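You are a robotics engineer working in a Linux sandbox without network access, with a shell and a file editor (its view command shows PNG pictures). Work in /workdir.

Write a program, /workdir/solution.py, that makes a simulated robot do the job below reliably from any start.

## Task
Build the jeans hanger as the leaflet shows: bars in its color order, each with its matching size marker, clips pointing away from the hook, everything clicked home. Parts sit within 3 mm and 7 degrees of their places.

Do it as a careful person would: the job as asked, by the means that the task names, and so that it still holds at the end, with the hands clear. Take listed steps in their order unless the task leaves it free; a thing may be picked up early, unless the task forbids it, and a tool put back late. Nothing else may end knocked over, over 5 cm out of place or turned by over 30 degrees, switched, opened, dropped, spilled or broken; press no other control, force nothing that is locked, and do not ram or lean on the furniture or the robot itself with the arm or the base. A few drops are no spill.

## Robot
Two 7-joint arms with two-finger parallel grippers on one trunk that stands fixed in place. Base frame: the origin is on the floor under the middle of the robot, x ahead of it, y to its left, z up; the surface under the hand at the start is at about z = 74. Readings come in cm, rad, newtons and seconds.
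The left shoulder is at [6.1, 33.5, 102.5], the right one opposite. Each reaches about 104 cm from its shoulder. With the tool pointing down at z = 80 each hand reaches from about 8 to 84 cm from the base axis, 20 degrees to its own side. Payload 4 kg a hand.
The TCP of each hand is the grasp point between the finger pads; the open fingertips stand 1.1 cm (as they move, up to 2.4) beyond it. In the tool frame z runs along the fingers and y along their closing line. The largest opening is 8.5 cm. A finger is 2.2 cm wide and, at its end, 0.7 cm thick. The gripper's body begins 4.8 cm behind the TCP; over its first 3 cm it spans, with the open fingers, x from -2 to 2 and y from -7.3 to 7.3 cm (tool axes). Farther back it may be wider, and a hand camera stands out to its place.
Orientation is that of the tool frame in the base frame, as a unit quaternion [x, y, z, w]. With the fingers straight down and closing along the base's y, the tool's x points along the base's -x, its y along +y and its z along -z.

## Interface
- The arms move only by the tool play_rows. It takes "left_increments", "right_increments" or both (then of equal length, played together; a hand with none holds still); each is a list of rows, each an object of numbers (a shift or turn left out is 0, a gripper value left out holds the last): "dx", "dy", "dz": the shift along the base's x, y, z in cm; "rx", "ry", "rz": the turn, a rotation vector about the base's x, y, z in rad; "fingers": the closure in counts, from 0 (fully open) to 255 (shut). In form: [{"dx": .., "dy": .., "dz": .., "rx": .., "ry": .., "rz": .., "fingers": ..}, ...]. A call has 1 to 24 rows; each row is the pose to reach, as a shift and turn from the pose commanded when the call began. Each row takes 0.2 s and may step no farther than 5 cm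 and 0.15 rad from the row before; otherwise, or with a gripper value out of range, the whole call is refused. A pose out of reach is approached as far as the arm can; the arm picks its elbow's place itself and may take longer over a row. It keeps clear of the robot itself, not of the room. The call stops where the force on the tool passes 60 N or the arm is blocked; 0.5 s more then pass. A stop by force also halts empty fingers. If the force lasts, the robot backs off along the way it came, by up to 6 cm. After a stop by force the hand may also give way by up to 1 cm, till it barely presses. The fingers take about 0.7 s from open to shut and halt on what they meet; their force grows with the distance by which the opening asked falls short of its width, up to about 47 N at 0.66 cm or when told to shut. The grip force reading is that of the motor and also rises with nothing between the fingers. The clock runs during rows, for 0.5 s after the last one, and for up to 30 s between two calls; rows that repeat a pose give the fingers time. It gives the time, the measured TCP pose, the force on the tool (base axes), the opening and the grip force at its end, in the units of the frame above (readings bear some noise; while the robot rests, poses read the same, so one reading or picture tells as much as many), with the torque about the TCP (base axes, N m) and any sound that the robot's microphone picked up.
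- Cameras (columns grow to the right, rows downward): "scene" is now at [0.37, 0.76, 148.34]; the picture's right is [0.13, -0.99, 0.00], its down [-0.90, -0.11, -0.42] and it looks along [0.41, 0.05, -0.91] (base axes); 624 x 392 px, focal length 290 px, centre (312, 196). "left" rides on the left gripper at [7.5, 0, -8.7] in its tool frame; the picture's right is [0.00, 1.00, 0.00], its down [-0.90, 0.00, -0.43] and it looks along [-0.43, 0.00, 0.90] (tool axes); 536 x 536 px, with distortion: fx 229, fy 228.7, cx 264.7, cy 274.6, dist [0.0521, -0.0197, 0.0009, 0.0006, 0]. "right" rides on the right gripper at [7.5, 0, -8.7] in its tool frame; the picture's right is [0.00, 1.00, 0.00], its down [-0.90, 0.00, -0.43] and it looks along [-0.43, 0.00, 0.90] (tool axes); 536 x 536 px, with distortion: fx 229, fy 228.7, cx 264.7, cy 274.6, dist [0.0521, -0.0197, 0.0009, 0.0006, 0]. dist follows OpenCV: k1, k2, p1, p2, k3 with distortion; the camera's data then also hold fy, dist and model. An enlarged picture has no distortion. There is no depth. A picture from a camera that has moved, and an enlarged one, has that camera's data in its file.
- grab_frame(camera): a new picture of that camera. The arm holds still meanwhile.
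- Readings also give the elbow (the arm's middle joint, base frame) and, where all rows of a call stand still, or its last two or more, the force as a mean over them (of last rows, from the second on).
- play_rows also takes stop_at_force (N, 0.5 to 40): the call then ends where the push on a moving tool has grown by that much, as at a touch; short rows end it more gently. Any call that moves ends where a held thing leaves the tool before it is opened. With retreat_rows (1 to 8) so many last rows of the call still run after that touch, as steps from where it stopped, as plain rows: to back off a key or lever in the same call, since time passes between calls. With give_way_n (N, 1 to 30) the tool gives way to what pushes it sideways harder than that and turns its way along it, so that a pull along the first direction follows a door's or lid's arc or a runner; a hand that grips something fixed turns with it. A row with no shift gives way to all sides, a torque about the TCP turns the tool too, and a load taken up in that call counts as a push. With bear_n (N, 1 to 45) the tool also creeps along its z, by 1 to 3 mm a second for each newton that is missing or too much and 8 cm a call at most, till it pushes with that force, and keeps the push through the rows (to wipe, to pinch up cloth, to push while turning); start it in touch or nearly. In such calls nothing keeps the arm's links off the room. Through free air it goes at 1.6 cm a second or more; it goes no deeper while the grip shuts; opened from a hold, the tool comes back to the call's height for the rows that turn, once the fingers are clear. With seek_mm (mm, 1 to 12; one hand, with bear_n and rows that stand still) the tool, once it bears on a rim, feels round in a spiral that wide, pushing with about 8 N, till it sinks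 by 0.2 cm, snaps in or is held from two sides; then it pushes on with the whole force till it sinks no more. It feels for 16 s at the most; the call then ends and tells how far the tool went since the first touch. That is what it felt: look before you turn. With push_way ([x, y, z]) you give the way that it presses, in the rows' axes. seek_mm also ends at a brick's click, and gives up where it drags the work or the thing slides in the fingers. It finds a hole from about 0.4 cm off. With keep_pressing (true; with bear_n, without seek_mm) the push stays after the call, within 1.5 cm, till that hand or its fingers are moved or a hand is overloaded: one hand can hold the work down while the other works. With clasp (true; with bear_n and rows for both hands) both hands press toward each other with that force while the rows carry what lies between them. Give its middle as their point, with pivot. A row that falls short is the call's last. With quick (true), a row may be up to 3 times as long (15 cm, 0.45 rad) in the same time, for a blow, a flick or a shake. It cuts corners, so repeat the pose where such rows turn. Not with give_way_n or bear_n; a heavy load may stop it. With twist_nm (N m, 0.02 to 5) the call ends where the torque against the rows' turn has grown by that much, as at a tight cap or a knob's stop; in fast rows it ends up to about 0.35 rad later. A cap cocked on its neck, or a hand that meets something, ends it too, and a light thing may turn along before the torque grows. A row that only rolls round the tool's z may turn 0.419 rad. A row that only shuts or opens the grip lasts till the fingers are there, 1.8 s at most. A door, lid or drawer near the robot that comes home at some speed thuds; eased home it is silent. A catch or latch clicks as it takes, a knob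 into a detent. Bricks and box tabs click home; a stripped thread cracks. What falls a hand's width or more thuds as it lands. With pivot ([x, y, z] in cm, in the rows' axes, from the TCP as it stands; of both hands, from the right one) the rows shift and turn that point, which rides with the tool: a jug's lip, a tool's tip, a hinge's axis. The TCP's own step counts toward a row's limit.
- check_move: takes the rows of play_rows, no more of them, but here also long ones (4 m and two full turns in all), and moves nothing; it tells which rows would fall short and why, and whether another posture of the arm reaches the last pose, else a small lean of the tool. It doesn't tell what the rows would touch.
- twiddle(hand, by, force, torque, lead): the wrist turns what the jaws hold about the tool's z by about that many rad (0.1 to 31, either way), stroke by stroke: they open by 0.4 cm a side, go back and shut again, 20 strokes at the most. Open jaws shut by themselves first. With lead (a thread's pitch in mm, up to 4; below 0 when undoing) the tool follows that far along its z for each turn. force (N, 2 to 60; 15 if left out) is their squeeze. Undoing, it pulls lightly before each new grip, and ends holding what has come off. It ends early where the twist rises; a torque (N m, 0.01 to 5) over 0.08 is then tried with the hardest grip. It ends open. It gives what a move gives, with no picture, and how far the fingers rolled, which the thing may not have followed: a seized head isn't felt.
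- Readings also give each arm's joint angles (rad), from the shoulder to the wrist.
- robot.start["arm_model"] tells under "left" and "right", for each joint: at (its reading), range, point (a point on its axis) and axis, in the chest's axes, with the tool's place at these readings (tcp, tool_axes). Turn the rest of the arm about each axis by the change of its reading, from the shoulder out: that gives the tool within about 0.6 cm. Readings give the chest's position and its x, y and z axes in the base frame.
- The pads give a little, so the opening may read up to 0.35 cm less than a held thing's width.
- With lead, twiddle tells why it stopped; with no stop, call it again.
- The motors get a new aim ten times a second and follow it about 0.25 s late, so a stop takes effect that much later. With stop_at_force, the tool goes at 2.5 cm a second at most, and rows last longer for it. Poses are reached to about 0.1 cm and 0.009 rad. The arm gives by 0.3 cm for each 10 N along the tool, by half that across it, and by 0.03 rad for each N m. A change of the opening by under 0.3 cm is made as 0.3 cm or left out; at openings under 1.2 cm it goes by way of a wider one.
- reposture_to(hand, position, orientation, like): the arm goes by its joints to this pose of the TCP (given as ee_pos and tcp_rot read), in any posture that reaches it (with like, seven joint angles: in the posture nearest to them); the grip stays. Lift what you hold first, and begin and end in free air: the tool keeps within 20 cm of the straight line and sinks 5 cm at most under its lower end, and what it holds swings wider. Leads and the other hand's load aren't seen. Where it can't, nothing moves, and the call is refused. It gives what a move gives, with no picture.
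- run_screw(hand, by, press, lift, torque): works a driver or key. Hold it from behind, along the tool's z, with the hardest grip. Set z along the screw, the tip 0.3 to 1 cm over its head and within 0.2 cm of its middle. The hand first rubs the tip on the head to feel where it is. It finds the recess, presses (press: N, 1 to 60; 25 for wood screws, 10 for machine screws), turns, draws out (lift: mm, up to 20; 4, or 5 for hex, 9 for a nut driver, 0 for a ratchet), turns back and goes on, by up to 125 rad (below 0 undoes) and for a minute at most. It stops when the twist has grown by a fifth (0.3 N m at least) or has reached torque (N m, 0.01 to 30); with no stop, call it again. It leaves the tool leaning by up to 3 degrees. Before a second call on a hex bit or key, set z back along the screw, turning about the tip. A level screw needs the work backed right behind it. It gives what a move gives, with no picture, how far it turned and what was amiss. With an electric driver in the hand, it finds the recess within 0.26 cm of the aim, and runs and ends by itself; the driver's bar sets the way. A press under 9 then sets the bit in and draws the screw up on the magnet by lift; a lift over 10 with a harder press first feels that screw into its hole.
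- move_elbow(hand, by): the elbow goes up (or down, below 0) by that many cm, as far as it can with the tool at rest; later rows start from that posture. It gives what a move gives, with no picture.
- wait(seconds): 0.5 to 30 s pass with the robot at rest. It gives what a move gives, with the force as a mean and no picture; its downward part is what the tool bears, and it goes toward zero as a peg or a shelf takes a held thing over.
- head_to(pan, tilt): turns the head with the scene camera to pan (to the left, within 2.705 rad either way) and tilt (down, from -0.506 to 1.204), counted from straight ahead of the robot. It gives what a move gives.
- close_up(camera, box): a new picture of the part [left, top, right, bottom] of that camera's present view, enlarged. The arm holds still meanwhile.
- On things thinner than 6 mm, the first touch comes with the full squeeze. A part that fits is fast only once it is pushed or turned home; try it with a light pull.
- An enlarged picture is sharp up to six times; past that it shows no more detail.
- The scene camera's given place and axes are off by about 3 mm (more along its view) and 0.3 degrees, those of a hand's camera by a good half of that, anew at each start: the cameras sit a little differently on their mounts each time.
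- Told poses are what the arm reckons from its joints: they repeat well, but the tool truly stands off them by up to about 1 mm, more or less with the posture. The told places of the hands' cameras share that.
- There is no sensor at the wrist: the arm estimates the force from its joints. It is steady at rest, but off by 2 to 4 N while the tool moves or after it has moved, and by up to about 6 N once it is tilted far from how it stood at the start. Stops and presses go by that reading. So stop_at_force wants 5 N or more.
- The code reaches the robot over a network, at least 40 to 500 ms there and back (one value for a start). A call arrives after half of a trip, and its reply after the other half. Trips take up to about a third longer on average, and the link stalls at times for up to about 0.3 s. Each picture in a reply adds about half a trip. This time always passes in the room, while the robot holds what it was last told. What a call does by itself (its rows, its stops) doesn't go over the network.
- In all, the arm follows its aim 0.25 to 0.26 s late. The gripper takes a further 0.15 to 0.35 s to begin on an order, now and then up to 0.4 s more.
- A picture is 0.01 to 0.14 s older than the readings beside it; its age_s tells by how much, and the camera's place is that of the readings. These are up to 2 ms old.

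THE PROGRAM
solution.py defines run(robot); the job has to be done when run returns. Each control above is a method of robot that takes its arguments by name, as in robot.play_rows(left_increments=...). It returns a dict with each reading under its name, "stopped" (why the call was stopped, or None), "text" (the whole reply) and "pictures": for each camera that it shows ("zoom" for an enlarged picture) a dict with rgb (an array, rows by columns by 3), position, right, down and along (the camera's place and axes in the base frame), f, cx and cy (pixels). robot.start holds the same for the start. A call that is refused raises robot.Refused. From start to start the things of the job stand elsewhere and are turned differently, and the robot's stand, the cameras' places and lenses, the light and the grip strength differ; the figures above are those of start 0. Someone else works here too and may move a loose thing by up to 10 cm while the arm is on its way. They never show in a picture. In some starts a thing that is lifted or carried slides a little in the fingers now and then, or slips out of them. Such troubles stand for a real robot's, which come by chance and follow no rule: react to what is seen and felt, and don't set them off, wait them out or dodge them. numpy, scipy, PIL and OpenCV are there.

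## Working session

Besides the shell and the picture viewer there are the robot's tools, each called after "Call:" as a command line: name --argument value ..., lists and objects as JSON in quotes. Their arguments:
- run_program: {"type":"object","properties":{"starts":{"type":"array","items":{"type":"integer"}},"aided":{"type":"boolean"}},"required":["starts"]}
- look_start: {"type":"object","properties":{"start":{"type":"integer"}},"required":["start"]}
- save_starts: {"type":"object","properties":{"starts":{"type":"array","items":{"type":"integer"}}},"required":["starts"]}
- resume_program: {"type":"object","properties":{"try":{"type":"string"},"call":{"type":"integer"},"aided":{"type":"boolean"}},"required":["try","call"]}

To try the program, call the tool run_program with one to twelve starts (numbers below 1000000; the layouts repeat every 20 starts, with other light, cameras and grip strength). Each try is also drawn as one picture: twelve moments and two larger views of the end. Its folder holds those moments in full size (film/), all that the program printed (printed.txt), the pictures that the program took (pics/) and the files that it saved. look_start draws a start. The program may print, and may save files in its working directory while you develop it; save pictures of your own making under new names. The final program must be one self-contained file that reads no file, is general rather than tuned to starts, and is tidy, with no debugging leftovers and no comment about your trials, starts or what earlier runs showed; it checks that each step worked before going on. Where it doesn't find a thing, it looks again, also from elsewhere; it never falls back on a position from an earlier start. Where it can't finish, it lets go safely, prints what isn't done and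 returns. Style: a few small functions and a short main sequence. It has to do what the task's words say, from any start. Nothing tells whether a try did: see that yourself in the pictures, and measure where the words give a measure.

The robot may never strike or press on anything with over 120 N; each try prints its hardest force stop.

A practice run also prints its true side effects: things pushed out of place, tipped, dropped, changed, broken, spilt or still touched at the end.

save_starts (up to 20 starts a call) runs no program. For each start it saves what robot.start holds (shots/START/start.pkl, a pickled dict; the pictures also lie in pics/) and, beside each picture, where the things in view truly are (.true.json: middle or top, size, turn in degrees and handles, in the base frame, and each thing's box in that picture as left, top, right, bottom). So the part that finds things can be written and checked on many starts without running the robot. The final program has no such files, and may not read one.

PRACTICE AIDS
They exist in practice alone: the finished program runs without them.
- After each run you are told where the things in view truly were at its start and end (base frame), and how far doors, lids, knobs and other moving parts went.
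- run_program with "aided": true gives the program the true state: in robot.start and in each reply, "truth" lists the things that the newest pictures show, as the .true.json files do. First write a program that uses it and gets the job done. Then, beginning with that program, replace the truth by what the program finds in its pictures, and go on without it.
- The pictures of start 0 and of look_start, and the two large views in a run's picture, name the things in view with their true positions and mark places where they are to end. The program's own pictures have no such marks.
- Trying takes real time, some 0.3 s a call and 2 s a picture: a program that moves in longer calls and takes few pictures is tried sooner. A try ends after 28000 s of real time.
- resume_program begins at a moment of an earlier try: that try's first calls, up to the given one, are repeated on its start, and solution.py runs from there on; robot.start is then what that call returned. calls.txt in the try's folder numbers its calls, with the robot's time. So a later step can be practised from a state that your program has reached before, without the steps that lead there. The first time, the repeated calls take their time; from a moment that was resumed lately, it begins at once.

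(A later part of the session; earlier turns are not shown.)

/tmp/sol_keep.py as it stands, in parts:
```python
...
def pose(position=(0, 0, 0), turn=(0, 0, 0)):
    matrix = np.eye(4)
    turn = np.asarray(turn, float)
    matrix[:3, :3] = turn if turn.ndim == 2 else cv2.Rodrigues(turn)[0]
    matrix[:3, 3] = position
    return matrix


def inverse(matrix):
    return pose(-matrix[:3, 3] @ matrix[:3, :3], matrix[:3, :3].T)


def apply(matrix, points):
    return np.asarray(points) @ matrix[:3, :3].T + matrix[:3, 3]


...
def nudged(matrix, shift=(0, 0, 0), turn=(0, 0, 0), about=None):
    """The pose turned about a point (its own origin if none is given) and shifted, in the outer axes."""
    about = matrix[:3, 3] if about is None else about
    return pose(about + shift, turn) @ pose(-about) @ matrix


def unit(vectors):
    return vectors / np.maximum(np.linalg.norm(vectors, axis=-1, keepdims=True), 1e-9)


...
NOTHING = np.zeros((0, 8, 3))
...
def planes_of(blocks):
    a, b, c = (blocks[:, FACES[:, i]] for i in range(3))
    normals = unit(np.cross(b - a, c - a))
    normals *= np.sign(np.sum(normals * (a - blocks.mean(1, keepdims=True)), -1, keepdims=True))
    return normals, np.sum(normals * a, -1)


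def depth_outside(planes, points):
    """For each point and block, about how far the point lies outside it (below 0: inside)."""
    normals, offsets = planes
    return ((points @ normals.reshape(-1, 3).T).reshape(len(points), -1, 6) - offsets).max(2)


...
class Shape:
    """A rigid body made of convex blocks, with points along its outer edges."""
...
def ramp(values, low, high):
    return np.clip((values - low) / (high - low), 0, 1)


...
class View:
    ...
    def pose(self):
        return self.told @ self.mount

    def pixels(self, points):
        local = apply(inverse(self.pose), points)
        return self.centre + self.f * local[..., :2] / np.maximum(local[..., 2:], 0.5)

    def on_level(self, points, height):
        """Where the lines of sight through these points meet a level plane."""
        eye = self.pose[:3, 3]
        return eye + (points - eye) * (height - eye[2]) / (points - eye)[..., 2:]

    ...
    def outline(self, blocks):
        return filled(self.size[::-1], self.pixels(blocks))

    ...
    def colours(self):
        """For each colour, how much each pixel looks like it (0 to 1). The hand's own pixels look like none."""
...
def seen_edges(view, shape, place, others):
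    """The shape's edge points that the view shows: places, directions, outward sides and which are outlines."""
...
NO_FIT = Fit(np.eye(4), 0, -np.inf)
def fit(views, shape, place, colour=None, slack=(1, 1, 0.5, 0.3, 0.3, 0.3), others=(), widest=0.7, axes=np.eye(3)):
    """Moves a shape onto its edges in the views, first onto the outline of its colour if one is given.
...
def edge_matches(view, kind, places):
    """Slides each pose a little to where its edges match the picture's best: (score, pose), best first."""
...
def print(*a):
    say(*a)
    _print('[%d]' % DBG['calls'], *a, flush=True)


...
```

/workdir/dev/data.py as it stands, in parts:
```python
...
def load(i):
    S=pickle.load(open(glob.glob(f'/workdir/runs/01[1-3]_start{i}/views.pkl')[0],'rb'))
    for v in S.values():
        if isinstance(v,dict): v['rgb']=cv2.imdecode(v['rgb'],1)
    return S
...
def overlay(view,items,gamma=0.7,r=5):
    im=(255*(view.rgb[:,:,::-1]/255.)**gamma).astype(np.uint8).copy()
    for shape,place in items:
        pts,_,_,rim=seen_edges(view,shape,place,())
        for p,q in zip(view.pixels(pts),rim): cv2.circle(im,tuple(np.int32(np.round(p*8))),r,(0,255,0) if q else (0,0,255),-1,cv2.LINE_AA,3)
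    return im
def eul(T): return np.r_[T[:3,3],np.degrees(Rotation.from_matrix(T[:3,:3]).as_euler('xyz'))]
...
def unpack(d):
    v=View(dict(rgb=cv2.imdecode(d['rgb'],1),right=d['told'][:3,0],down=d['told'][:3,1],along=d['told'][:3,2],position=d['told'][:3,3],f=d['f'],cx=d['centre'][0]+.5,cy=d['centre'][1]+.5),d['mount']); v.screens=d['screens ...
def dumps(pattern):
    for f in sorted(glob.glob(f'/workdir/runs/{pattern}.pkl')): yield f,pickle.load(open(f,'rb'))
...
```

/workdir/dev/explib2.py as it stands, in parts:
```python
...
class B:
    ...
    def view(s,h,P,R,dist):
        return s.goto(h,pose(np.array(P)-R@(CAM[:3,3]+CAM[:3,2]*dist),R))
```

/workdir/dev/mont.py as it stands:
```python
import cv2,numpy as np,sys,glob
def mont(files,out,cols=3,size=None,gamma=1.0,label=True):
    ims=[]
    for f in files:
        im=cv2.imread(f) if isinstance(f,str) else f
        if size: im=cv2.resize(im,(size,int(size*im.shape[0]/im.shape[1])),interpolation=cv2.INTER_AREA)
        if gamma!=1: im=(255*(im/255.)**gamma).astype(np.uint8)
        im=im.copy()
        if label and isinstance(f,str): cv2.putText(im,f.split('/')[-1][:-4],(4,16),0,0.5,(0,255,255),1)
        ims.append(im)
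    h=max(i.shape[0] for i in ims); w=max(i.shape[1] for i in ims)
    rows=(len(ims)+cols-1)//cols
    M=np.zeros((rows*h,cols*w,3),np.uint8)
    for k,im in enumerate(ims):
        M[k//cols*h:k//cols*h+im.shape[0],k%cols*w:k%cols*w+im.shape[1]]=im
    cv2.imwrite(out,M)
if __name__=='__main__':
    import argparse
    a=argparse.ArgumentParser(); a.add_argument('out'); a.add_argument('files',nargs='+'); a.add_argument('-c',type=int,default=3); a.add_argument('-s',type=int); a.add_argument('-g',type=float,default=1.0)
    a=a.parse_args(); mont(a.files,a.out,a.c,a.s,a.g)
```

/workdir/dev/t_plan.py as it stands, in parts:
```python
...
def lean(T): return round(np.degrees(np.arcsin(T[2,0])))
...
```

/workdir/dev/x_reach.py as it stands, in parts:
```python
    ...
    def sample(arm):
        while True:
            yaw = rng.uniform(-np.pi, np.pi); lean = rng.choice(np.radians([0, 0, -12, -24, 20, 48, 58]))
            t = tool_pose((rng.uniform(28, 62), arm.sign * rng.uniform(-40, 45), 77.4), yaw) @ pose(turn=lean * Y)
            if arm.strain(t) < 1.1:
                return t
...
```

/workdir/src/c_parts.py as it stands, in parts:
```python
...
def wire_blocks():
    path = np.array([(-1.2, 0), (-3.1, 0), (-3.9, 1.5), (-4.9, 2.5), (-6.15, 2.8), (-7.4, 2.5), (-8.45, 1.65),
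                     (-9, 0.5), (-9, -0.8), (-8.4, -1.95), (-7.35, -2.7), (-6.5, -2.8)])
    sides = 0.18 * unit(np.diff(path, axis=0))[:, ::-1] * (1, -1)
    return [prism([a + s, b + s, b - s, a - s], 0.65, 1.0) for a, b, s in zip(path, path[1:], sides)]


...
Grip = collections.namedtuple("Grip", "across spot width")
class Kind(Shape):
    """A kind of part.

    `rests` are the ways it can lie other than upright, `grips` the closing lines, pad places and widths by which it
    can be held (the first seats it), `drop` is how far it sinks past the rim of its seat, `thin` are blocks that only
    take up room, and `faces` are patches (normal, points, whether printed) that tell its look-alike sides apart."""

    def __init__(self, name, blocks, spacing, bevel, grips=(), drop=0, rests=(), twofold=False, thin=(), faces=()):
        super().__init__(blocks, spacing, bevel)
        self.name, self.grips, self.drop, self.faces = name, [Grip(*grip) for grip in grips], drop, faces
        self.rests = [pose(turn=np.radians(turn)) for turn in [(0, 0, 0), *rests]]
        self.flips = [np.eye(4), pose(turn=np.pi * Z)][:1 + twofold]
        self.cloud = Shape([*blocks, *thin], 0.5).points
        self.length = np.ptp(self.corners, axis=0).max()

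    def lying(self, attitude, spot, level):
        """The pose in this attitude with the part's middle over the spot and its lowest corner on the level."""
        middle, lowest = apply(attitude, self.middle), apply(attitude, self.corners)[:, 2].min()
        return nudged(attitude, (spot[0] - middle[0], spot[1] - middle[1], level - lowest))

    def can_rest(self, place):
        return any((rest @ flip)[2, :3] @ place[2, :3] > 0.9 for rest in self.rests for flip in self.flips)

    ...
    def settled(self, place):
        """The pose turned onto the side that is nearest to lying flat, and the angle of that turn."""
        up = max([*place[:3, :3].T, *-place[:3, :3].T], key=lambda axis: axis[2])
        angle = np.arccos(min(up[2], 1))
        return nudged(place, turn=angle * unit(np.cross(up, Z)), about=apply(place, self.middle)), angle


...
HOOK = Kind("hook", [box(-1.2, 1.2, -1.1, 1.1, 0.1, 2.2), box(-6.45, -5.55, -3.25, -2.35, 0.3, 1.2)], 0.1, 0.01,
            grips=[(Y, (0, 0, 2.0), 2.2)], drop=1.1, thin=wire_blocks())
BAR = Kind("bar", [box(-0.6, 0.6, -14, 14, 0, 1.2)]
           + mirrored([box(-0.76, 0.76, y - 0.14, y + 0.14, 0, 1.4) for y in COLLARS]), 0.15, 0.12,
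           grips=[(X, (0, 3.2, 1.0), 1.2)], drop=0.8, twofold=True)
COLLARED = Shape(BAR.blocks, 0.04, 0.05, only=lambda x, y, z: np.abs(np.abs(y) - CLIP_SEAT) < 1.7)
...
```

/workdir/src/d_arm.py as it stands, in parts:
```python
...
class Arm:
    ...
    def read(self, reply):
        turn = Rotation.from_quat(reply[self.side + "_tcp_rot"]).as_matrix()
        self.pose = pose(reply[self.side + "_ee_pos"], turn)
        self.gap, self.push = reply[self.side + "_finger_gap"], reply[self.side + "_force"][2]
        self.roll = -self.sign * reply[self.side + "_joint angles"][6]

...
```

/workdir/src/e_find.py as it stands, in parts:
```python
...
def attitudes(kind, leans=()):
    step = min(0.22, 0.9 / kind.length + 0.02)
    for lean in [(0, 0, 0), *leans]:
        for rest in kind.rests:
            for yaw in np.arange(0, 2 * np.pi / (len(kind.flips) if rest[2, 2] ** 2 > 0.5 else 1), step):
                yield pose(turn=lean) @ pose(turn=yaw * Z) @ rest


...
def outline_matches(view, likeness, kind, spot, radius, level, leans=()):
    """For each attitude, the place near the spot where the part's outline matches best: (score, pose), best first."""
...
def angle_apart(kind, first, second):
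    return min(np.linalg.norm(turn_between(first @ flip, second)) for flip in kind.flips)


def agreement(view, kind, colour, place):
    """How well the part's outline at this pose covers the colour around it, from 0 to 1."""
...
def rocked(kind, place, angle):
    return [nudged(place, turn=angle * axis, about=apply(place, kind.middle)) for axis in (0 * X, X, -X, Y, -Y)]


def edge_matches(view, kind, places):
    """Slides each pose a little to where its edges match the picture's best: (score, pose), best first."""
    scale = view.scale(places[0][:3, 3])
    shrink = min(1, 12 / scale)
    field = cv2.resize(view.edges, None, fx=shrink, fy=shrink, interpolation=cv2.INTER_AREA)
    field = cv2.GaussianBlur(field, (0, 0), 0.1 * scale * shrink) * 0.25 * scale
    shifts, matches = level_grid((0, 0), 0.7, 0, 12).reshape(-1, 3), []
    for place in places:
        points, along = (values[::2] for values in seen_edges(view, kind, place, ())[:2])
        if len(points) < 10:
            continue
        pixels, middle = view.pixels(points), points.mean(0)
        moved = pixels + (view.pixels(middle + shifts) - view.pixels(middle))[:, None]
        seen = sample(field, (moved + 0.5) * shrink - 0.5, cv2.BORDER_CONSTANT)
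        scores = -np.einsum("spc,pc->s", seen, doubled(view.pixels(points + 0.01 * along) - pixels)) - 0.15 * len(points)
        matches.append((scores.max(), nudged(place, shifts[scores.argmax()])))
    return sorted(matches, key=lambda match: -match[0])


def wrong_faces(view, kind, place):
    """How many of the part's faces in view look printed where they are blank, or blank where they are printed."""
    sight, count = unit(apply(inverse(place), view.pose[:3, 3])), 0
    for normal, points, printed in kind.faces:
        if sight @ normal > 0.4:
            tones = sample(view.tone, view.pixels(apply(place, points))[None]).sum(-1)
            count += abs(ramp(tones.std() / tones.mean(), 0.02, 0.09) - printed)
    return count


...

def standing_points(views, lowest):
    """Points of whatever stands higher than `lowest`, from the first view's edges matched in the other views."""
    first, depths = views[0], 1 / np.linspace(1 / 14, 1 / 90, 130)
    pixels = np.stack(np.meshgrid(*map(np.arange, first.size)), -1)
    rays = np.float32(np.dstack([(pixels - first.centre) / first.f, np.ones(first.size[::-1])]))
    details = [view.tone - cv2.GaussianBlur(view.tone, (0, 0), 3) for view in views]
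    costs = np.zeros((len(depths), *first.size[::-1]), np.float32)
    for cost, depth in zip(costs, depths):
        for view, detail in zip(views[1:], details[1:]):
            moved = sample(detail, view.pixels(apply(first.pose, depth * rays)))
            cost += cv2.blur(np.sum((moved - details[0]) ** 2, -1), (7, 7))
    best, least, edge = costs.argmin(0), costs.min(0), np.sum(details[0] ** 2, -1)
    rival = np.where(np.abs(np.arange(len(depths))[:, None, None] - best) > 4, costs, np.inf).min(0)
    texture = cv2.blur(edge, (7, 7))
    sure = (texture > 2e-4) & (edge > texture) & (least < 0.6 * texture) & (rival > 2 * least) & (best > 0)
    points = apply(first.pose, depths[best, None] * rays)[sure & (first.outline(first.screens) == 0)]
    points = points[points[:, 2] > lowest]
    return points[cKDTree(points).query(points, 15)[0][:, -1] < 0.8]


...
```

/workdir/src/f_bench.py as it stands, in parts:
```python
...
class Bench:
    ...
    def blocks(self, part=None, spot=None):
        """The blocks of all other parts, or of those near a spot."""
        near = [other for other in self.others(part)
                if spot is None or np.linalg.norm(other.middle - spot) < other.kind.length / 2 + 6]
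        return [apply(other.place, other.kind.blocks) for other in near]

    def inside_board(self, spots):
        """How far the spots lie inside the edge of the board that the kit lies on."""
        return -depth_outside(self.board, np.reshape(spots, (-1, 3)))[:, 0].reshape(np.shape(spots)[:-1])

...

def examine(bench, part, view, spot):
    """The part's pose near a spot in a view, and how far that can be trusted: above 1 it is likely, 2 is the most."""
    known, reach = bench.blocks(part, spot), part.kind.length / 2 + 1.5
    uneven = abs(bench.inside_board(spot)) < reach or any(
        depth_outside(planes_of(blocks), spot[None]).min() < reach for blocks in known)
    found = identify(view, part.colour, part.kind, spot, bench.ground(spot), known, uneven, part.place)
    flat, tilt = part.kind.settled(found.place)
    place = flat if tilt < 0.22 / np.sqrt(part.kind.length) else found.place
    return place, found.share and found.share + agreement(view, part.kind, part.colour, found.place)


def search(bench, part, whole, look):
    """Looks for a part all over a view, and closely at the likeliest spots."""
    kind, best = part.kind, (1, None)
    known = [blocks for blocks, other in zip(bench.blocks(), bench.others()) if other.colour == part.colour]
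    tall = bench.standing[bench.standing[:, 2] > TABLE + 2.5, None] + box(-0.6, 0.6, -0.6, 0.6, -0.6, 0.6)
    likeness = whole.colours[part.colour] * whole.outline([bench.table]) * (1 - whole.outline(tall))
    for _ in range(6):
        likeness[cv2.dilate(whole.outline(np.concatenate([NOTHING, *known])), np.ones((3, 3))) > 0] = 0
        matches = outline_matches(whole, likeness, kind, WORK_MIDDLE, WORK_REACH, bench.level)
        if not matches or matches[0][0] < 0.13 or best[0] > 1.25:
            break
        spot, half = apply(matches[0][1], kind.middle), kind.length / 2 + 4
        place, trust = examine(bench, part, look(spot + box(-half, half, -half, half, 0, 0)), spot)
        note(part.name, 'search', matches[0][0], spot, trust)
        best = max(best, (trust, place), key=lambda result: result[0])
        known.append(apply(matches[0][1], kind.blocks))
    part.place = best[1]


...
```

View /tmp/m.png

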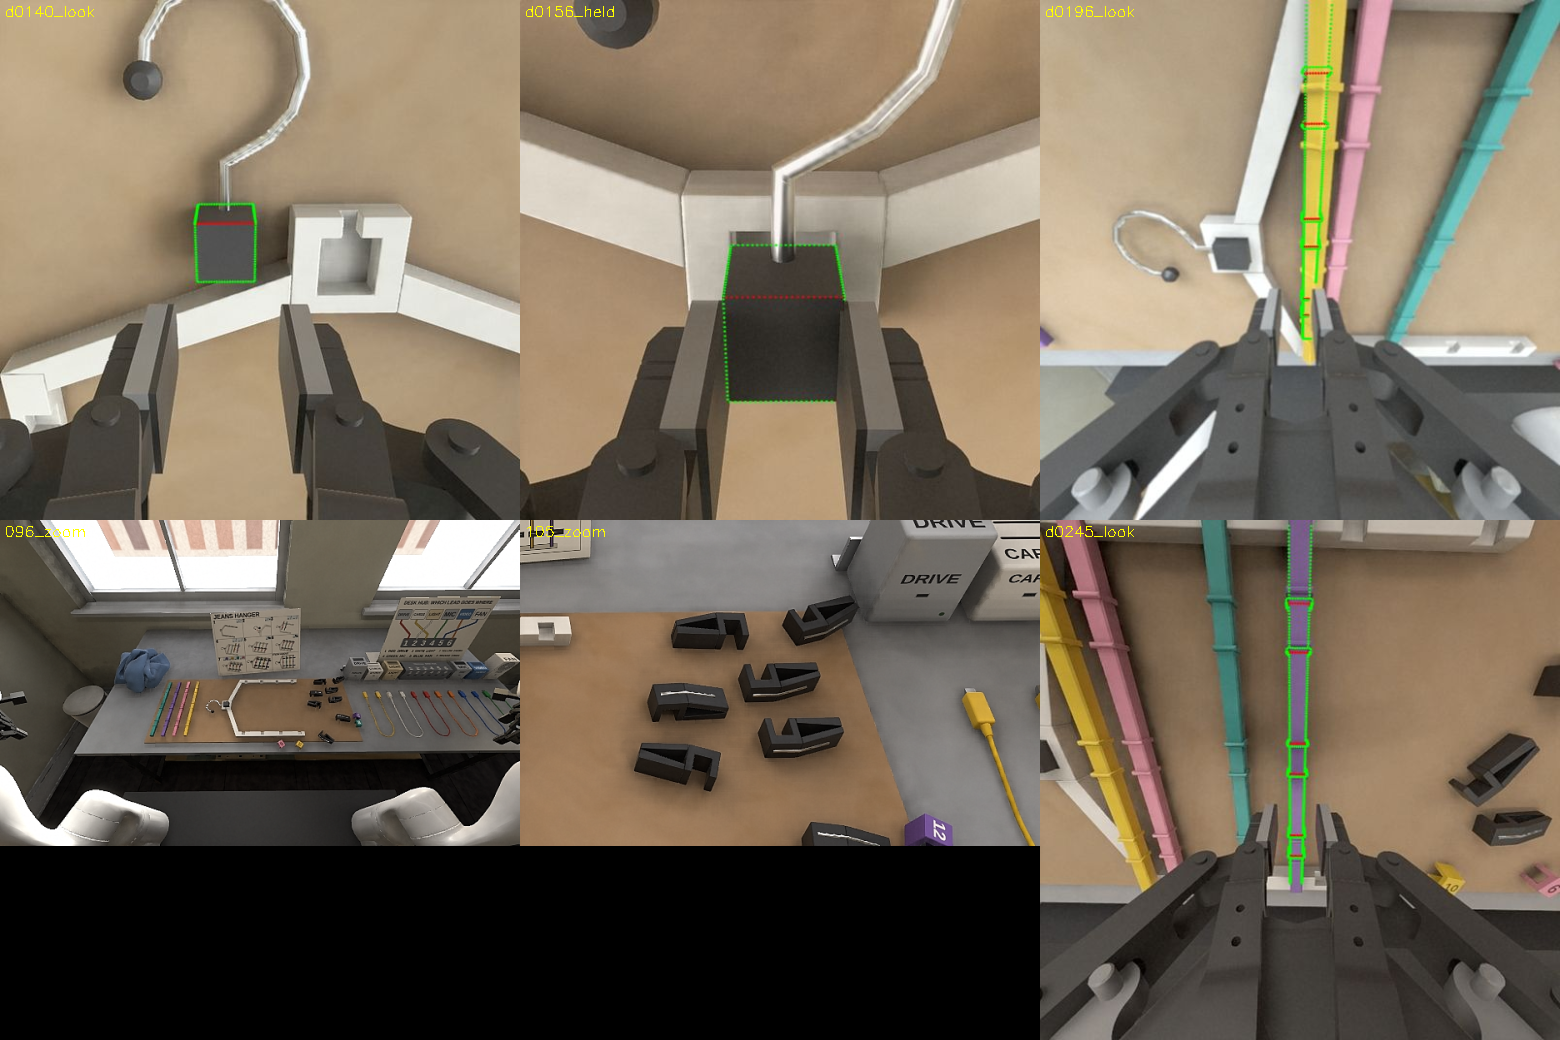

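```bash
cd /workdir && cat > dev/t_wire.py <<'EOF'
exec(open('/workdir/dev/data.py').read())
def note(*a): pass
W=Shape([*HOOK.blocks,*wire_blocks()],0.1,0.03)
ims=[];res=[]
for f,D in dumps('02[2-4]_start*/p*_look'):
    if D['name']!='black hook': continue
    v=unpack(D['view']); r=fit([v],W,D['place'],slack=(1,1,.3,.02,.02,.3),widest=0.35); r0=fit([v],HOOK,D['place'],slack=(1,1,.3,.02,.02,.3),widest=0.35)
    print(f.split('runs/')[1],'%.2f %.0f | %.2f %.0f'%(r0.share,r0.merit,r.share,r.merit),eul(inverse(D['place'])@r.place))
    if len(ims)<6 and len(res)%5==0: ims.append(overlay(v,[(W,D['place'])]))
    res.append(r)
mont(ims,'/tmp/m.png',3)
EOF
rm -f /tmp/m.png; OMP_NUM_THREADS=1 python3 dev/t_wire.py
```

```text
022_start21/p0064_look.pkl 0.90 73 | 0.59 28 [ 0.019  0.004  0.043  0.441 -0.582 -0.087]
022_start21/p0097_look.pkl 0.91 73 | 0.61 39 [ 0.02   0.004  0.05   0.423 -0.538 -0.152]
022_start22/p0063_look.pkl 0.91 74 | 0.67 71 [ 0.012 -0.002  0.03   0.173 -0.423  0.09 ]
022_start24/p0064_look.pkl 0.88 79 | 0.68 91 [ 0.004 -0.016 -0.003 -0.782 -0.361  0.165]
022_start25/p0063_look.pkl 0.89 72 | 0.60 27 [ 0.009 -0.002  0.014  0.122 -0.381  0.051]
022_start27/p0064_look.pkl 0.93 76 | 0.56 6 [-0.001 -0.011 -0.029 -0.171 -0.524  0.023]
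022_start27/p0097_look.pkl 0.91 72 | 0.51 -25 [-0.006 -0.006 -0.042 -0.007 -0.701  0.014]
022_start29/p0063_look.pkl 0.88 66 | 0.58 18 [ 0.023 -0.006  0.043 -0.582 -0.02  -0.376]
022_start31/p0063_look.pkl 0.84 70 | 0.66 80 [-0.003  0.003  0.065 -0.129 -1.098  0.126]
022_start32/p0064_look.pkl 0.93 77 | 0.60 34 [-0.004 -0.    -0.008  0.257 -0.279  0.135]
022_start33/p0064_look.pkl 0.83 67 | 0.62 50 [ 0.012  0.001  0.011 -0.312 -0.963  0.203]
022_start35/p0063_look.pkl 0.89 71 | 0.67 74 [ 0.016  0.     0.036  0.278 -0.469  0.113]
022_start36/p0065_look.pkl 0.93 76 | 0.65 60 [-0.012 -0.007 -0.033  0.069 -0.131  0.282]
022_start37/p0071_look.pkl 0.90 73 | 0.66 71 [ 0.024 -0.003  0.062  0.267 -0.778  0.096]
023_start40/p0068_look.pkl 0.94 77 | 0.69 91 [-0.011 -0.001 -0.015  0.263 -0.157  0.409]
023_start42/p0064_look.pkl 0.94 79 | 0.67 73 [ 0.003  0.004  0.006  0.373 -0.311  0.041]
023_start43/p0086_look.pkl 0.87 76 | 0.64 67 [ 0.014 -0.013  0.029 -0.504 -1.255  0.3  ]
023_start44/p0063_look.pkl 0.84 70 | 0.63 60 [ 0.01  -0.003  0.019 -0.369 -1.04   0.144]
023_start46/p0063_look.pkl 0.92 75 | 0.61 39 [ 0.005  0.     0.026  0.39  -0.394  0.227]
023_start46/p0096_look.pkl 0.92 74 | 0.61 40 [ 0.018  0.005  0.046  0.51  -0.524  0.03 ]
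023_start47/p0063_look.pkl 0.91 75 | 0.60 27 [ 0.014  0.     0.035  0.298 -0.474 -0.012]
023_start48/p0065_look.pkl 0.91 74 | 0.67 71 [ 0.009 -0.01   0.028 -0.076 -0.355  0.232]
023_start50/p0063_look.pkl 0.91 75 | 0.64 52 [ 0.016  0.006  0.046  0.566 -0.476  0.069]
023_start54/p0063_look.pkl 0.85 72 | 0.64 65 [ 0.037  0.008 -0.014 -0.097 -1.417  0.355]
023_start58/p0063_look.pkl 0.93 76 | 0.59 23 [ 0.016  0.003  0.049  0.476 -0.672  0.065]
023_start59/p0065_look.pkl 0.74 45 | 0.61 44 [-0.034  0.009  0.027  0.478  1.44  -0.862]
023_start62/p0064_look.pkl 0.90 73 | 0.67 72 [ 0.013 -0.003  0.044  0.275 -0.404  0.247]
024_start40/p0068_look.pkl 0.91 72 | 0.65 62 [-0.004 -0.003  0.01   0.197 -0.301  0.359]
024_start41/p0064_look.pkl 0.91 74 | 0.64 56 [ 0.02  -0.003  0.05   0.187 -0.372  0.125]
024_start41/p0097_look.pkl 0.91 74 | 0.65 62 [ 0.007 -0.002  0.027  0.288 -0.427  0.187]
024_start43/p0076_look.pkl 0.88 78 | 0.66 76 [ 0.024 -0.016  0.028 -0.779 -1.596  0.36 ]
024_start45/p0065_look.pkl 0.92 76 | 0.64 56 [ 0.005  0.007  0.027  0.527 -0.3    0.153]
024_start46/p0063_look.pkl 0.92 74 | 0.58 17 [ 0.009 -0.     0.029  0.361 -0.512  0.216]
024_start47/p0063_look.pkl 0.89 72 | 0.59 27 [ 0.019  0.001  0.033  0.33  -0.506 -0.052]
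024_start49/p0063_look.pkl 0.91 72 | 0.66 68 [ 0.004 -0.011  0.006 -0.034 -0.614  0.239]
024_start49/p0099_look.pkl 0.89 67 | 0.66 70 [-0.036  0.003 -0.097  0.286 -0.659  0.423]
024_start49/p0140_look.pkl 0.99 69 | 0.35 -95 [ 0.015  0.022  0.032  0.681  0.053 -0.682]
024_start51/p0063_look.pkl 0.84 69 | 0.61 42 [ 0.022 -0.015  0.032 -0.467 -1.314 -0.032]
024_start51/p0099_look.pkl 0.83 67 | 0.61 41 [ 0.013 -0.004  0.031 -0.189 -0.821 -0.03 ]
024_start52/p0064_look.pkl 0.95 79 | 0.62 45 [-0.001  0.009  0.009  0.676 -0.142  0.246]
024_start55/p0063_look.pkl 0.90 71 | 0.54 -6 [-0.002 -0.003 -0.015  0.054 -0.269  0.065]
024_start57/p0069_look.pkl 0.93 76 | 0.62 46 [-0.011 -0.    -0.03   0.363 -0.441  0.362]
024_start58/p0063_look.pkl 0.92 73 | 0.55 3 [ 0.021  0.011  0.058  0.595 -0.552 -0.176]
```

View /tmp/m.png

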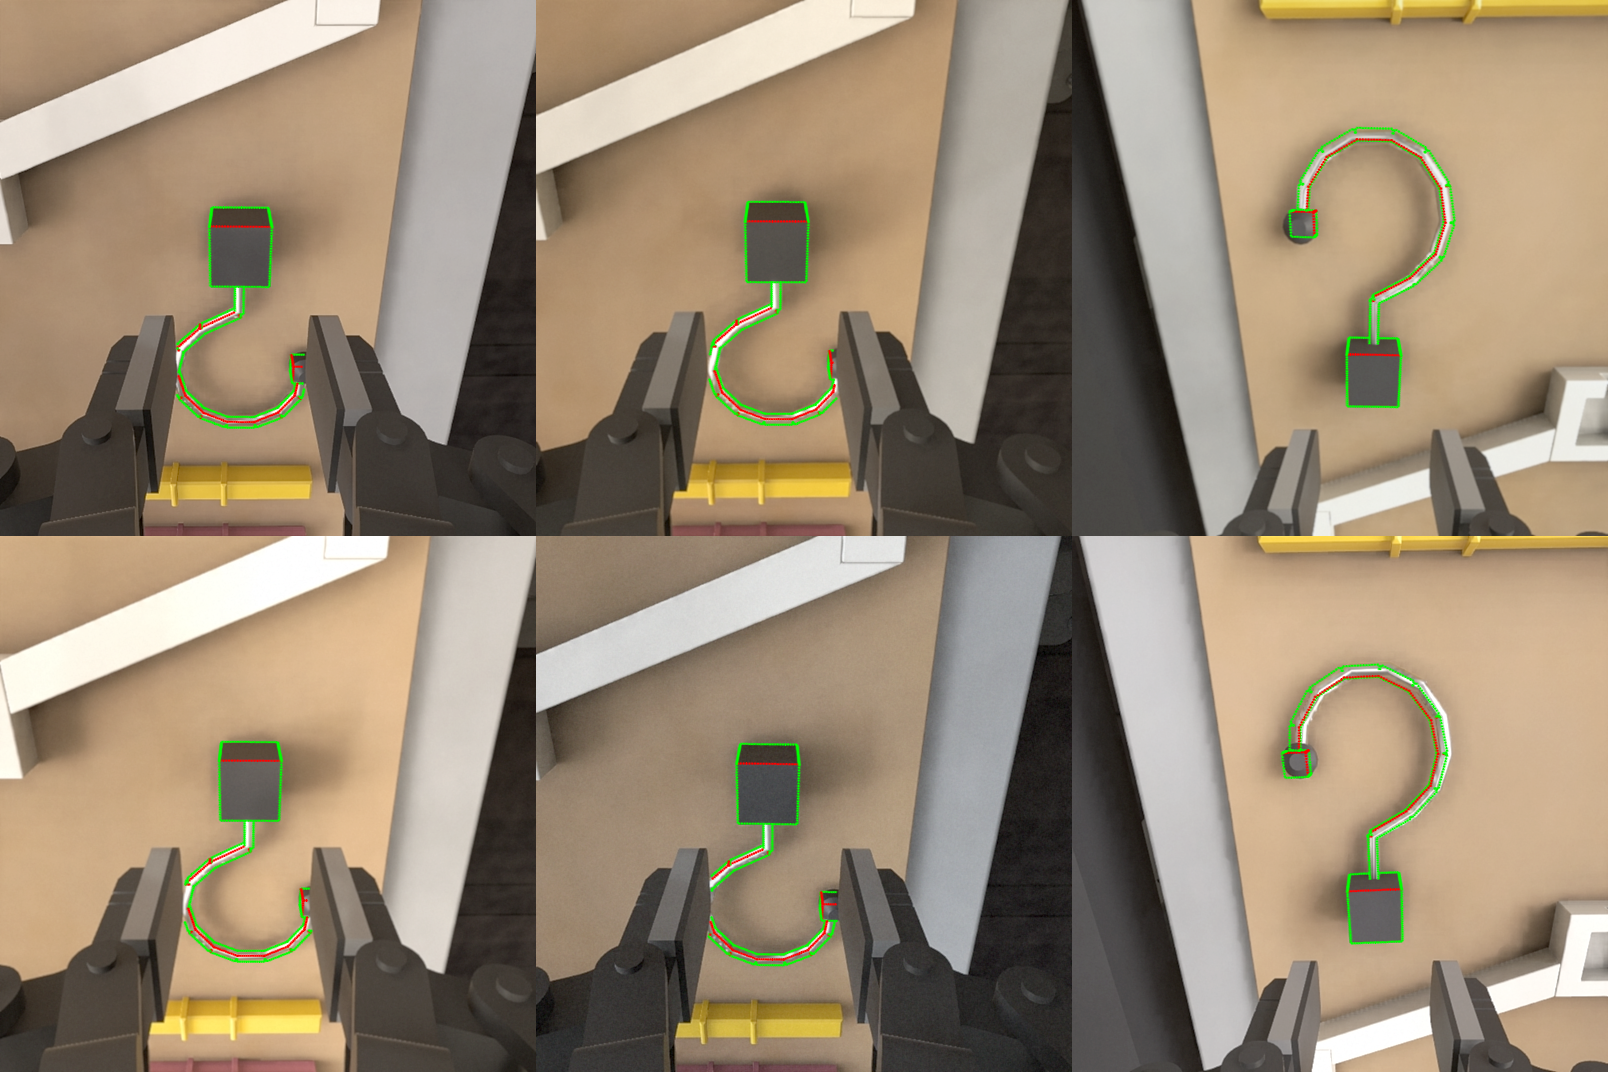

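```bash
cd /workdir && cat dev/t_survey.py; echo ------; cat dev/t_look2.py; echo -----; ls dev/cache | head -5; python3 - <<'EOF'
import pickle,glob
D=pickle.load(open('runs/024_start58/p0245_look.pkl','rb'))
print(D.keys()); print(D['truth'][:3]); print(len(D['truth']))
EOF
```

```text
exec(open('/workdir/dev/data.py').read())
LOG=[]
def note(*a): LOG.append(a)
class FakeScene:
    def __init__(s,S): s.S=S; s.n=0
    def close_up(s,camera,box):
        s.n+=1; W=s.S['scene']; l,t,r,b=box; f=W['f']*624/(r-l)
        p=dict(W,f=f,cx=(W['cx']-l)*f/W['f'],cy=(W['cy']-t)*f/W['f'])
        v=View(p,np.eye(4)); px=np.stack(np.meshgrid(np.arange(624),np.arange(392)),-1)
        pts=apply(v.pose,np.dstack([(px-v.centre)/v.f,np.ones((392,624))])*50)
        out=np.zeros((392,624,3),np.uint8)
        for q in sorted([s.S[k] for k in ('scene','tile0','tile1','tile2','tile3','leaflet')],key=lambda q:q['f']):
            u=View(q,np.eye(4)); pp=u.pixels(pts); src=u.rgb if u.f<1.3*f else cv2.GaussianBlur(u.rgb,(0,0),0.4*u.f/f)
            m=u.holds(pp,1); out[m]=sample(src,pp)[m]
        p['rgb']=out; return dict(pictures=dict(zoom=p))
def desc(kind,P):
    c=apply(P,kind.middle); return np.r_[c,np.degrees(np.arctan2(P[1,0],P[0,0])),np.degrees(np.arccos(np.clip(P[2,2],-1,1)))]
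def fake_bench(S):
    b=Bench.__new__(Bench); r=FakeScene(S); b.robot=r; b.scene=Camera(r,'scene',S['scene']); b.level=74.6; b.frame,b.parts=Part(FRAME,'white'),[]; return b
if __name__=='__main__':
  for i in map(int,sys.argv[1:]):
    S=load(i); b=fake_bench(S); b.standing=pickle.load(open(f'/workdir/dev/cache/stand{i}.pkl','rb')); t=time.time(); T=S['truth']
    b.frame.place=find_frame(b,b.scene.close_up); ok=True; d=np.array(T[0]['centre'])-b.frame.middle
    F=FRAME.lying(pose(turn=np.radians(T[0]['yaw'])*Z),T[0]['centre'],74.6); b.scene.correct(b.scene.whole,b.frame.place,F); b.set_frame(F)
    find_surfaces(b)
    v=mkview(S['leaflet']); order=read_leaflet(v,b.frame.middle+[25,0,8])
    print(i,ok,np.round(d,1),np.round(np.r_[b.board.min(0),b.board.max(0)]-np.tile(b.frame.middle[:2],2),1),order and ''.join(o[:2] for o in order),'%.1fs'%(time.time()-t))
    b.parts=[Part(BAR,c) for c in COLOURS]+[Part(MARKER,c) for c in COLOURS]+[Part(CLIP,'black') for _ in range(8)]+[Part(HOOK,'black')]
    whole=b.scene.close_up(WORK_AREA); n=b.robot.n
    for p in b.parts:
        LOG.clear(); search(b,p,whole,b.scene.close_up); ok=p.place is not None
        if not ok or max(l[4] for l in LOG)<1.2 or sorted([0]+[l[4] for l in LOG])[-2]>0.9: print('  ',i,p.name,' | '.join('%.2f %s %.2f'%(l[2],np.round(l[3][:2]),l[4]) for l in LOG))
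        if not ok: print('   MISSING',p.name); continue
        c=[t for t in T if p.kind.name in t['name'] and (p.colour=='black' or p.colour in t['name'])]
        if not c: continue
        tr=min(c,key=lambda t:np.linalg.norm(t['centre']-p.middle)); d=desc(p.kind,p.place)-[*tr['centre'],tr['yaw'],tr['tilt']]; m=360/len(p.kind.flips); d[3]=(d[3]+m/2)%m-m/2
        if p.kind is HOOK: d[:2]*=np.linalg.norm(d[:2])>3
        if np.abs(d[3:]).max()>12 or np.abs(d[:3]).max()>0.8: print('   BAD',p.name,tr['tilt'],np.round(d,1))
    print('   pics',b.robot.n-n,'%.0fs'%(time.time()-t))
    pickle.dump(dict(frame=b.frame.place,board=b.board,parts=[(p.kind.name,p.colour,p.place) for p in b.parts]),open(f'/workdir/dev/cache/survey{i}.pkl','wb'))
------
__name__='x'
exec(open('/workdir/dev/t_look.py').read())
k,n=int(sys.argv[1]),int(sys.argv[2]); rng=np.random.default_rng(k); T=[]; seen=collections.Counter(); out=[]
for i,(f,D,b,part,v,t) in enumerate(cases(sys.argv[3] if len(sys.argv)>3 else '01[6-9]_start*/p*_look')):
    key=f.split('/')[3],part.name,tuple(np.round(part.middle[:2]/3))
    seen[key]+=1
    if i%n!=k or (seen[key]>2 and part.kind is not MARKER) or part.kind is BAR: continue
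    spot=part.middle+np.r_[rng.uniform(-.7,.7,2),0]; part.place=None
    t0=time.time(); place,trust=examine(b,part,v,spot); T.append(time.time()-t0); out.append(trust)
    d=np.degrees(angle_apart(part.kind,place,D['place']))
    e,y,tl=error(part.kind,place,t) if t else (np.zeros(3),0,0)
    if np.abs(e).max()>0.3 or abs(y)>5 or abs(tl)>7 or d>6 or trust<1.3: print(f[14:],part.name,'%.2f'%trust,'vs old %.0f'%d,eul(place)[3:].round(),e,round(y),round(tl),t and t['tilt'],flush=True)
print(len(T),np.mean(T),np.percentile(out,[5,25,50]))
-----
stand0.pkl
stand1.pkl
stand10.pkl
stand11.pkl
stand12.pkl
dict_keys(['frame', 'level', 'board', 'parts', 'truth', 'view', 'name', 'guess', 'place'])
[{'name': 'hanger frame', 'centre': [45.1, 9.3, 75.4], 'size': [34.7, 29.4, 1.6], 'yaw': -90.0, 'tilt': 0, 'foot_top_z': [74.6, 76.2]}, {'name': 'hanger hook', 'centre': [44.8, 28.7, 76.2], 'size': [10.5, 6.6, 2.2], 'yaw': -90.0, 'tilt': 0, 'foot_top_z': [75.1, 77.3]}, {'name': 'pink hanger bar', 'centre': [45.0, 16.5, 76.1], 'size': [1.5, 28.0, 1.4], 'yaw': -90.0, 'tilt': 0, 'foot_top_z': [75.4, 76.9]}]
16
```

```bash
cd /workdir && cat > dev/t_wire2.py <<'EOF'
exec(open('/workdir/dev/data.py').read())
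def note(*a): pass
out=collections.defaultdict(list)
for f,D in dumps('02[3-4]_start*/p*_look'):
    if D['name']!='black hook': continue
    v=unpack(D['view']); P=D['place']
    if '024_start49/p0140' in f: P=P@pose(turn=np.pi*Z)
    for bev in (0.01,0.1,0.17):
        W=Shape(wire_blocks(),0.2,bev)
        r=fit([v],W,P,slack=(.1,.1,.1,.02,.02,.03),widest=0.25); out['share',bev].append(r.share)
    W=Shape(wire_blocks(),0.2,0.1)
    for k in range(4):
        m=edge_matches(v,W,[P@pose(turn=k*np.pi/2*Z)]); out['edge',k].append(m[0][0] if m else 0)
for k,v in out.items(): print(k,np.percentile(v,[0,25,50,75,100]))
EOF
OMP_NUM_THREADS=1 python3 dev/t_wire2.py
```

```text
('share', 0.01) [0.38  0.5   0.52  0.55  0.667]
('share', 0.1) [0.393 0.5   0.542 0.572 0.691]
('share', 0.17) [0.429 0.495 0.536 0.576 0.741]
('edge', 0) [59.004 72.239 79.512 82.272 88.961]
('edge', 1) [-21.308 -16.269 -15.351 -13.794  -9.058]
('edge', 2) [-16.463 -12.637 -12.017  -9.835   5.501]
('edge', 3) [-19.955  -7.291  -6.523  -5.56    6.669]
```

```bash
cd /workdir && cp -r src dev/src_024 && python3 - <<'EOF'
def sub(p,a,b):
    s=open(p).read(); assert s.count(a)==1,(p,a,s.count(a)); open(p,'w').write(s.replace(a,b))
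p='src/c_parts.py'
sub(p,'''    `rests` are the ways it can lie other than upright, `grips` the closing lines, pad places and widths by which it
    can be held (the first seats it), `drop` is how far it sinks past the rim of its seat, `thin` are blocks that only
    take up room, and `faces` are patches (normal, points, whether printed) that tell its look-alike sides apart."""

    def __init__(self, name, blocks, spacing, bevel, grips=(), drop=0, rests=(), twofold=False, thin=(), faces=()):
        super().__init__(blocks, spacing, bevel)
        self.name, self.grips, self.drop, self.faces = name, [Grip(*grip) for grip in grips], drop, faces
        self.rests = [pose(turn=np.radians(turn)) for turn in [(0, 0, 0), *rests]]
        self.flips = [np.eye(4), pose(turn=np.pi * Z)][:1 + twofold]
        self.cloud = Shape([*blocks, *thin], 0.5).points
        self.length = np.ptp(self.corners, axis=0).max()
''','''    `grips` are the closing lines, pad places and widths by which it can be held (the first seats it), `drop` is how
    far it sinks past the rim of its seat, `rests` are the ways it can lie other than upright, and `leans` the ways it
    tilts when it lies on something. `wire` are blocks that are too thin and shiny to show its colour, and `faces` are
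    patches (normal, points, whether printed) that tell its look-alike sides apart."""

    def __init__(self, name, blocks, spacing, bevel, grips=(), drop=0, rests=(), leans=0.33 * np.array([X, -X, Y, -Y]),
                 twofold=False, wire=(), faces=()):
        super().__init__(blocks, spacing, bevel)
        self.name, self.grips, self.drop, self.faces = name, [Grip(*grip) for grip in grips], drop, faces
        self.rests, self.leans = [pose(turn=np.radians(turn)) for turn in [(0, 0, 0), *rests]], leans
        self.flips = [np.eye(4), pose(turn=np.pi * Z)][:1 + twofold]
        self.wired = Shape([*blocks, *wire], spacing, bevel) if wire else self
        self.cloud = Shape([*blocks, *wire], 0.5).points
        self.length = np.ptp(self.corners, axis=0).max()
''')
sub(p,"drop=1.1, thin=wire_blocks())","drop=1.1, wire=wire_blocks())")
sub(p,"drop=0.8, twofold=True)","drop=0.8, leans=(0.08 * X, -0.08 * X, 0.78 * Y), twofold=True)")
p='src/e_find.py'
sub(p,"yield pose(turn=lean) @ pose(turn=yaw * Z) @ rest","yield pose(turn=yaw * Z) @ pose(turn=lean) @ rest")
sub(p,"def edge_matches(view, kind, places):","def edge_matches(view, shape, places):")
sub(p,"seen_edges(view, kind, place, ())[:2])","seen_edges(view, shape, place, ())[:2])")
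s=open(p).read(); a=s.index("def wrong_faces"); b=s.index("def standing_points")
s=s[:a]+'''def telltales(view, kind, place):
    """A merit for what tells look-alike poses apart: the wire, and which faces are printed and which blank."""
    sight = unit(apply(inverse(place), view.pose[:3, 3]))
    merit = 0 if kind.wired is kind else sum(score for score, _ in edge_matches(view, kind.wired, [place]))
    for normal, points, printed in kind.faces:
        if sight @ normal > 0.4:
            tones = sample(view.tone, view.pixels(apply(place, points))[None]).sum(-1)
            merit -= 60 * abs(ramp(tones.std() / tones.mean(), 0.02, 0.09) - printed)
    return merit


def identify(view, colour, kind, spot, level, known=(), uneven=False, last=None):
    """The attitude and pose that best explain the part near a spot, beside things whose blocks are known.

    On `uneven` ground it may lean. `last` is a pose in which it was seen before."""
    likeness = view.colours[colour] * (1 - view.outline(np.concatenate([NOTHING, *known])))
    matches = outline_matches(view, likeness, kind, spot, 2, level, kind.leans if uneven else ())
    places, guesses = [place for score, place in matches[:300] if score > 0.6 * matches[0][0]], []
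    for _, place in edge_matches(view, kind.wired, places) if places else ():
        if len(guesses) < 16 and all(angle_apart(kind, place, guess) > 0.8 / kind.length for guess in guesses):
            guesses.append(place)
    guesses += [] if last is None else [last]
    near = np.linalg.norm(view.pose[:3, 3] - spot) < 45
    tilt, best = 0.3 if uneven else 0.02 if near else 0.002, NO_FIT
    for _ in range(1 + uneven):
        for guess in guesses:
            found = fit([view], kind, guess, slack=(1, 1, 0.3 if near else 0.06, tilt, tilt, 0.3), others=known, widest=0.35)
            found = found._replace(merit=found.merit + telltales(view, kind, found.place))
            best = max(best, found, key=lambda result: result.merit)
        guesses = rocked(kind, best.place, 0.14) if guesses else ()
    return best


'''+s[b:]
open(p,'w').write(s)
p='src/f_bench.py'
s=open(p).read(); a=s.index("def examine"); b=s.index("def search")
s=s[:a]+'''def distance_to(known, points):
    return min((depth_outside(planes_of(blocks), points).min() for blocks in known), default=np.inf)


def tidied(kind, place):
    """The pose without a tilt that is too small to be real, and a bar without any roll about its length."""
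    if kind is BAR:
        place = nudged(place, turn=np.arctan2(place[2, 0], place[2, 2]) * place[:3, 1], about=apply(place, kind.middle))
    flat, tilt = kind.settled(place)
    return flat if tilt < 0.22 / np.sqrt(kind.length) else place


def examine(bench, part, view, spot):
    """The part's pose near a spot in a view, and how far that can be trusted: above 1 it is likely, 2 is the most.

    Where it doesn't seem to lie on the ground, it is sought on top of the other parts."""
    kind, known, ground, results = part.kind, bench.blocks(part, spot), bench.ground(spot), []
    beside = distance_to(known, spot[None]) - kind.length / 2
    tumbles = len(kind.rests) > 1 and min(abs(bench.inside_board(spot)) - kind.length / 2, beside) < 1.5
    for rise in (0, 0.4, 1, 1.6, 2.3):
        level = ground + rise
        found = identify(view, part.colour, kind, view.on_level(spot, level + 1), level, known, tumbles or rise > 0, part.place)
        trust, points = found.share and found.share + agreement(view, kind, part.colour, found.place), apply(found.place, kind.cloud)
        support = min(distance_to(known, points), points[:, 2].min() - ground)
        results.append((trust - max(abs(support) - 0.15, 0) * (1 if support < 0 else 0.4), trust, tidied(kind, found.place)))
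        note('rise', rise, found, support, results[-1])
        score, trust, place = max(results, key=lambda result: result[0])
        if score > 1.35 or beside > 0:
            break
    return place, trust


'''+s[b:]
open(p,'w').write(s)
EOF
cat dev/t_look.py
```

```text
exec(open('/workdir/dev/data.py').read())
import os
def truth_for(D,kind,colour,place):
    c=[t for t in D['truth'] or [] if kind.name in t['name'] and (colour=='black' or colour in t['name']) and ('hanger' in t['name'] or 'size' in t['name'])]
    mid=apply(place,(kind.cloud.min(0)+kind.cloud.max(0))/2)
    c=[t for t in c if np.linalg.norm(t['centre']-mid)<4]
    return min(c,key=lambda t:np.linalg.norm(t['centre']-mid)) if c else None
def error(kind,place,t):
    mid=apply(place,(kind.cloud.min(0)+kind.cloud.max(0))/2); m=360/len(kind.flips)
    yaw=(np.degrees(np.arctan2(place[1,0],place[0,0]))-t['yaw']+m/2)%m-m/2
    return mid-t['centre'], yaw*(abs(place[2,0])<0.9), np.degrees(np.arccos(np.clip(place[2,2],-1,1)))-t['tilt']
def cases(pattern='01[6-9]_start*/p*_look'):
    for f,D in dumps(pattern):
        colour,k=D['name'].split(); kind=K[k]; b=bench_of(D)
        part=min((p for p in b.parts if p.name==D['name'] and p.place is not None),key=lambda p:np.abs(p.place-D['guess']).max())
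        yield f,D,b,part,unpack(D['view']),truth_for(D,kind,colour,D['place'])
if __name__=='__main__':
    n=collections.Counter(); rows=[]
    for f,D,b,part,v,t in cases():
        n[part.kind.name,t is not None]+=1
        if t:
            e,y,tl=error(part.kind,D['place'],t)
            if np.abs(e).max()>0.3 or abs(y)>5 or abs(tl)>7: print(f[14:],part.name,e,round(y),round(tl),t['tilt'])
    print(n)
```

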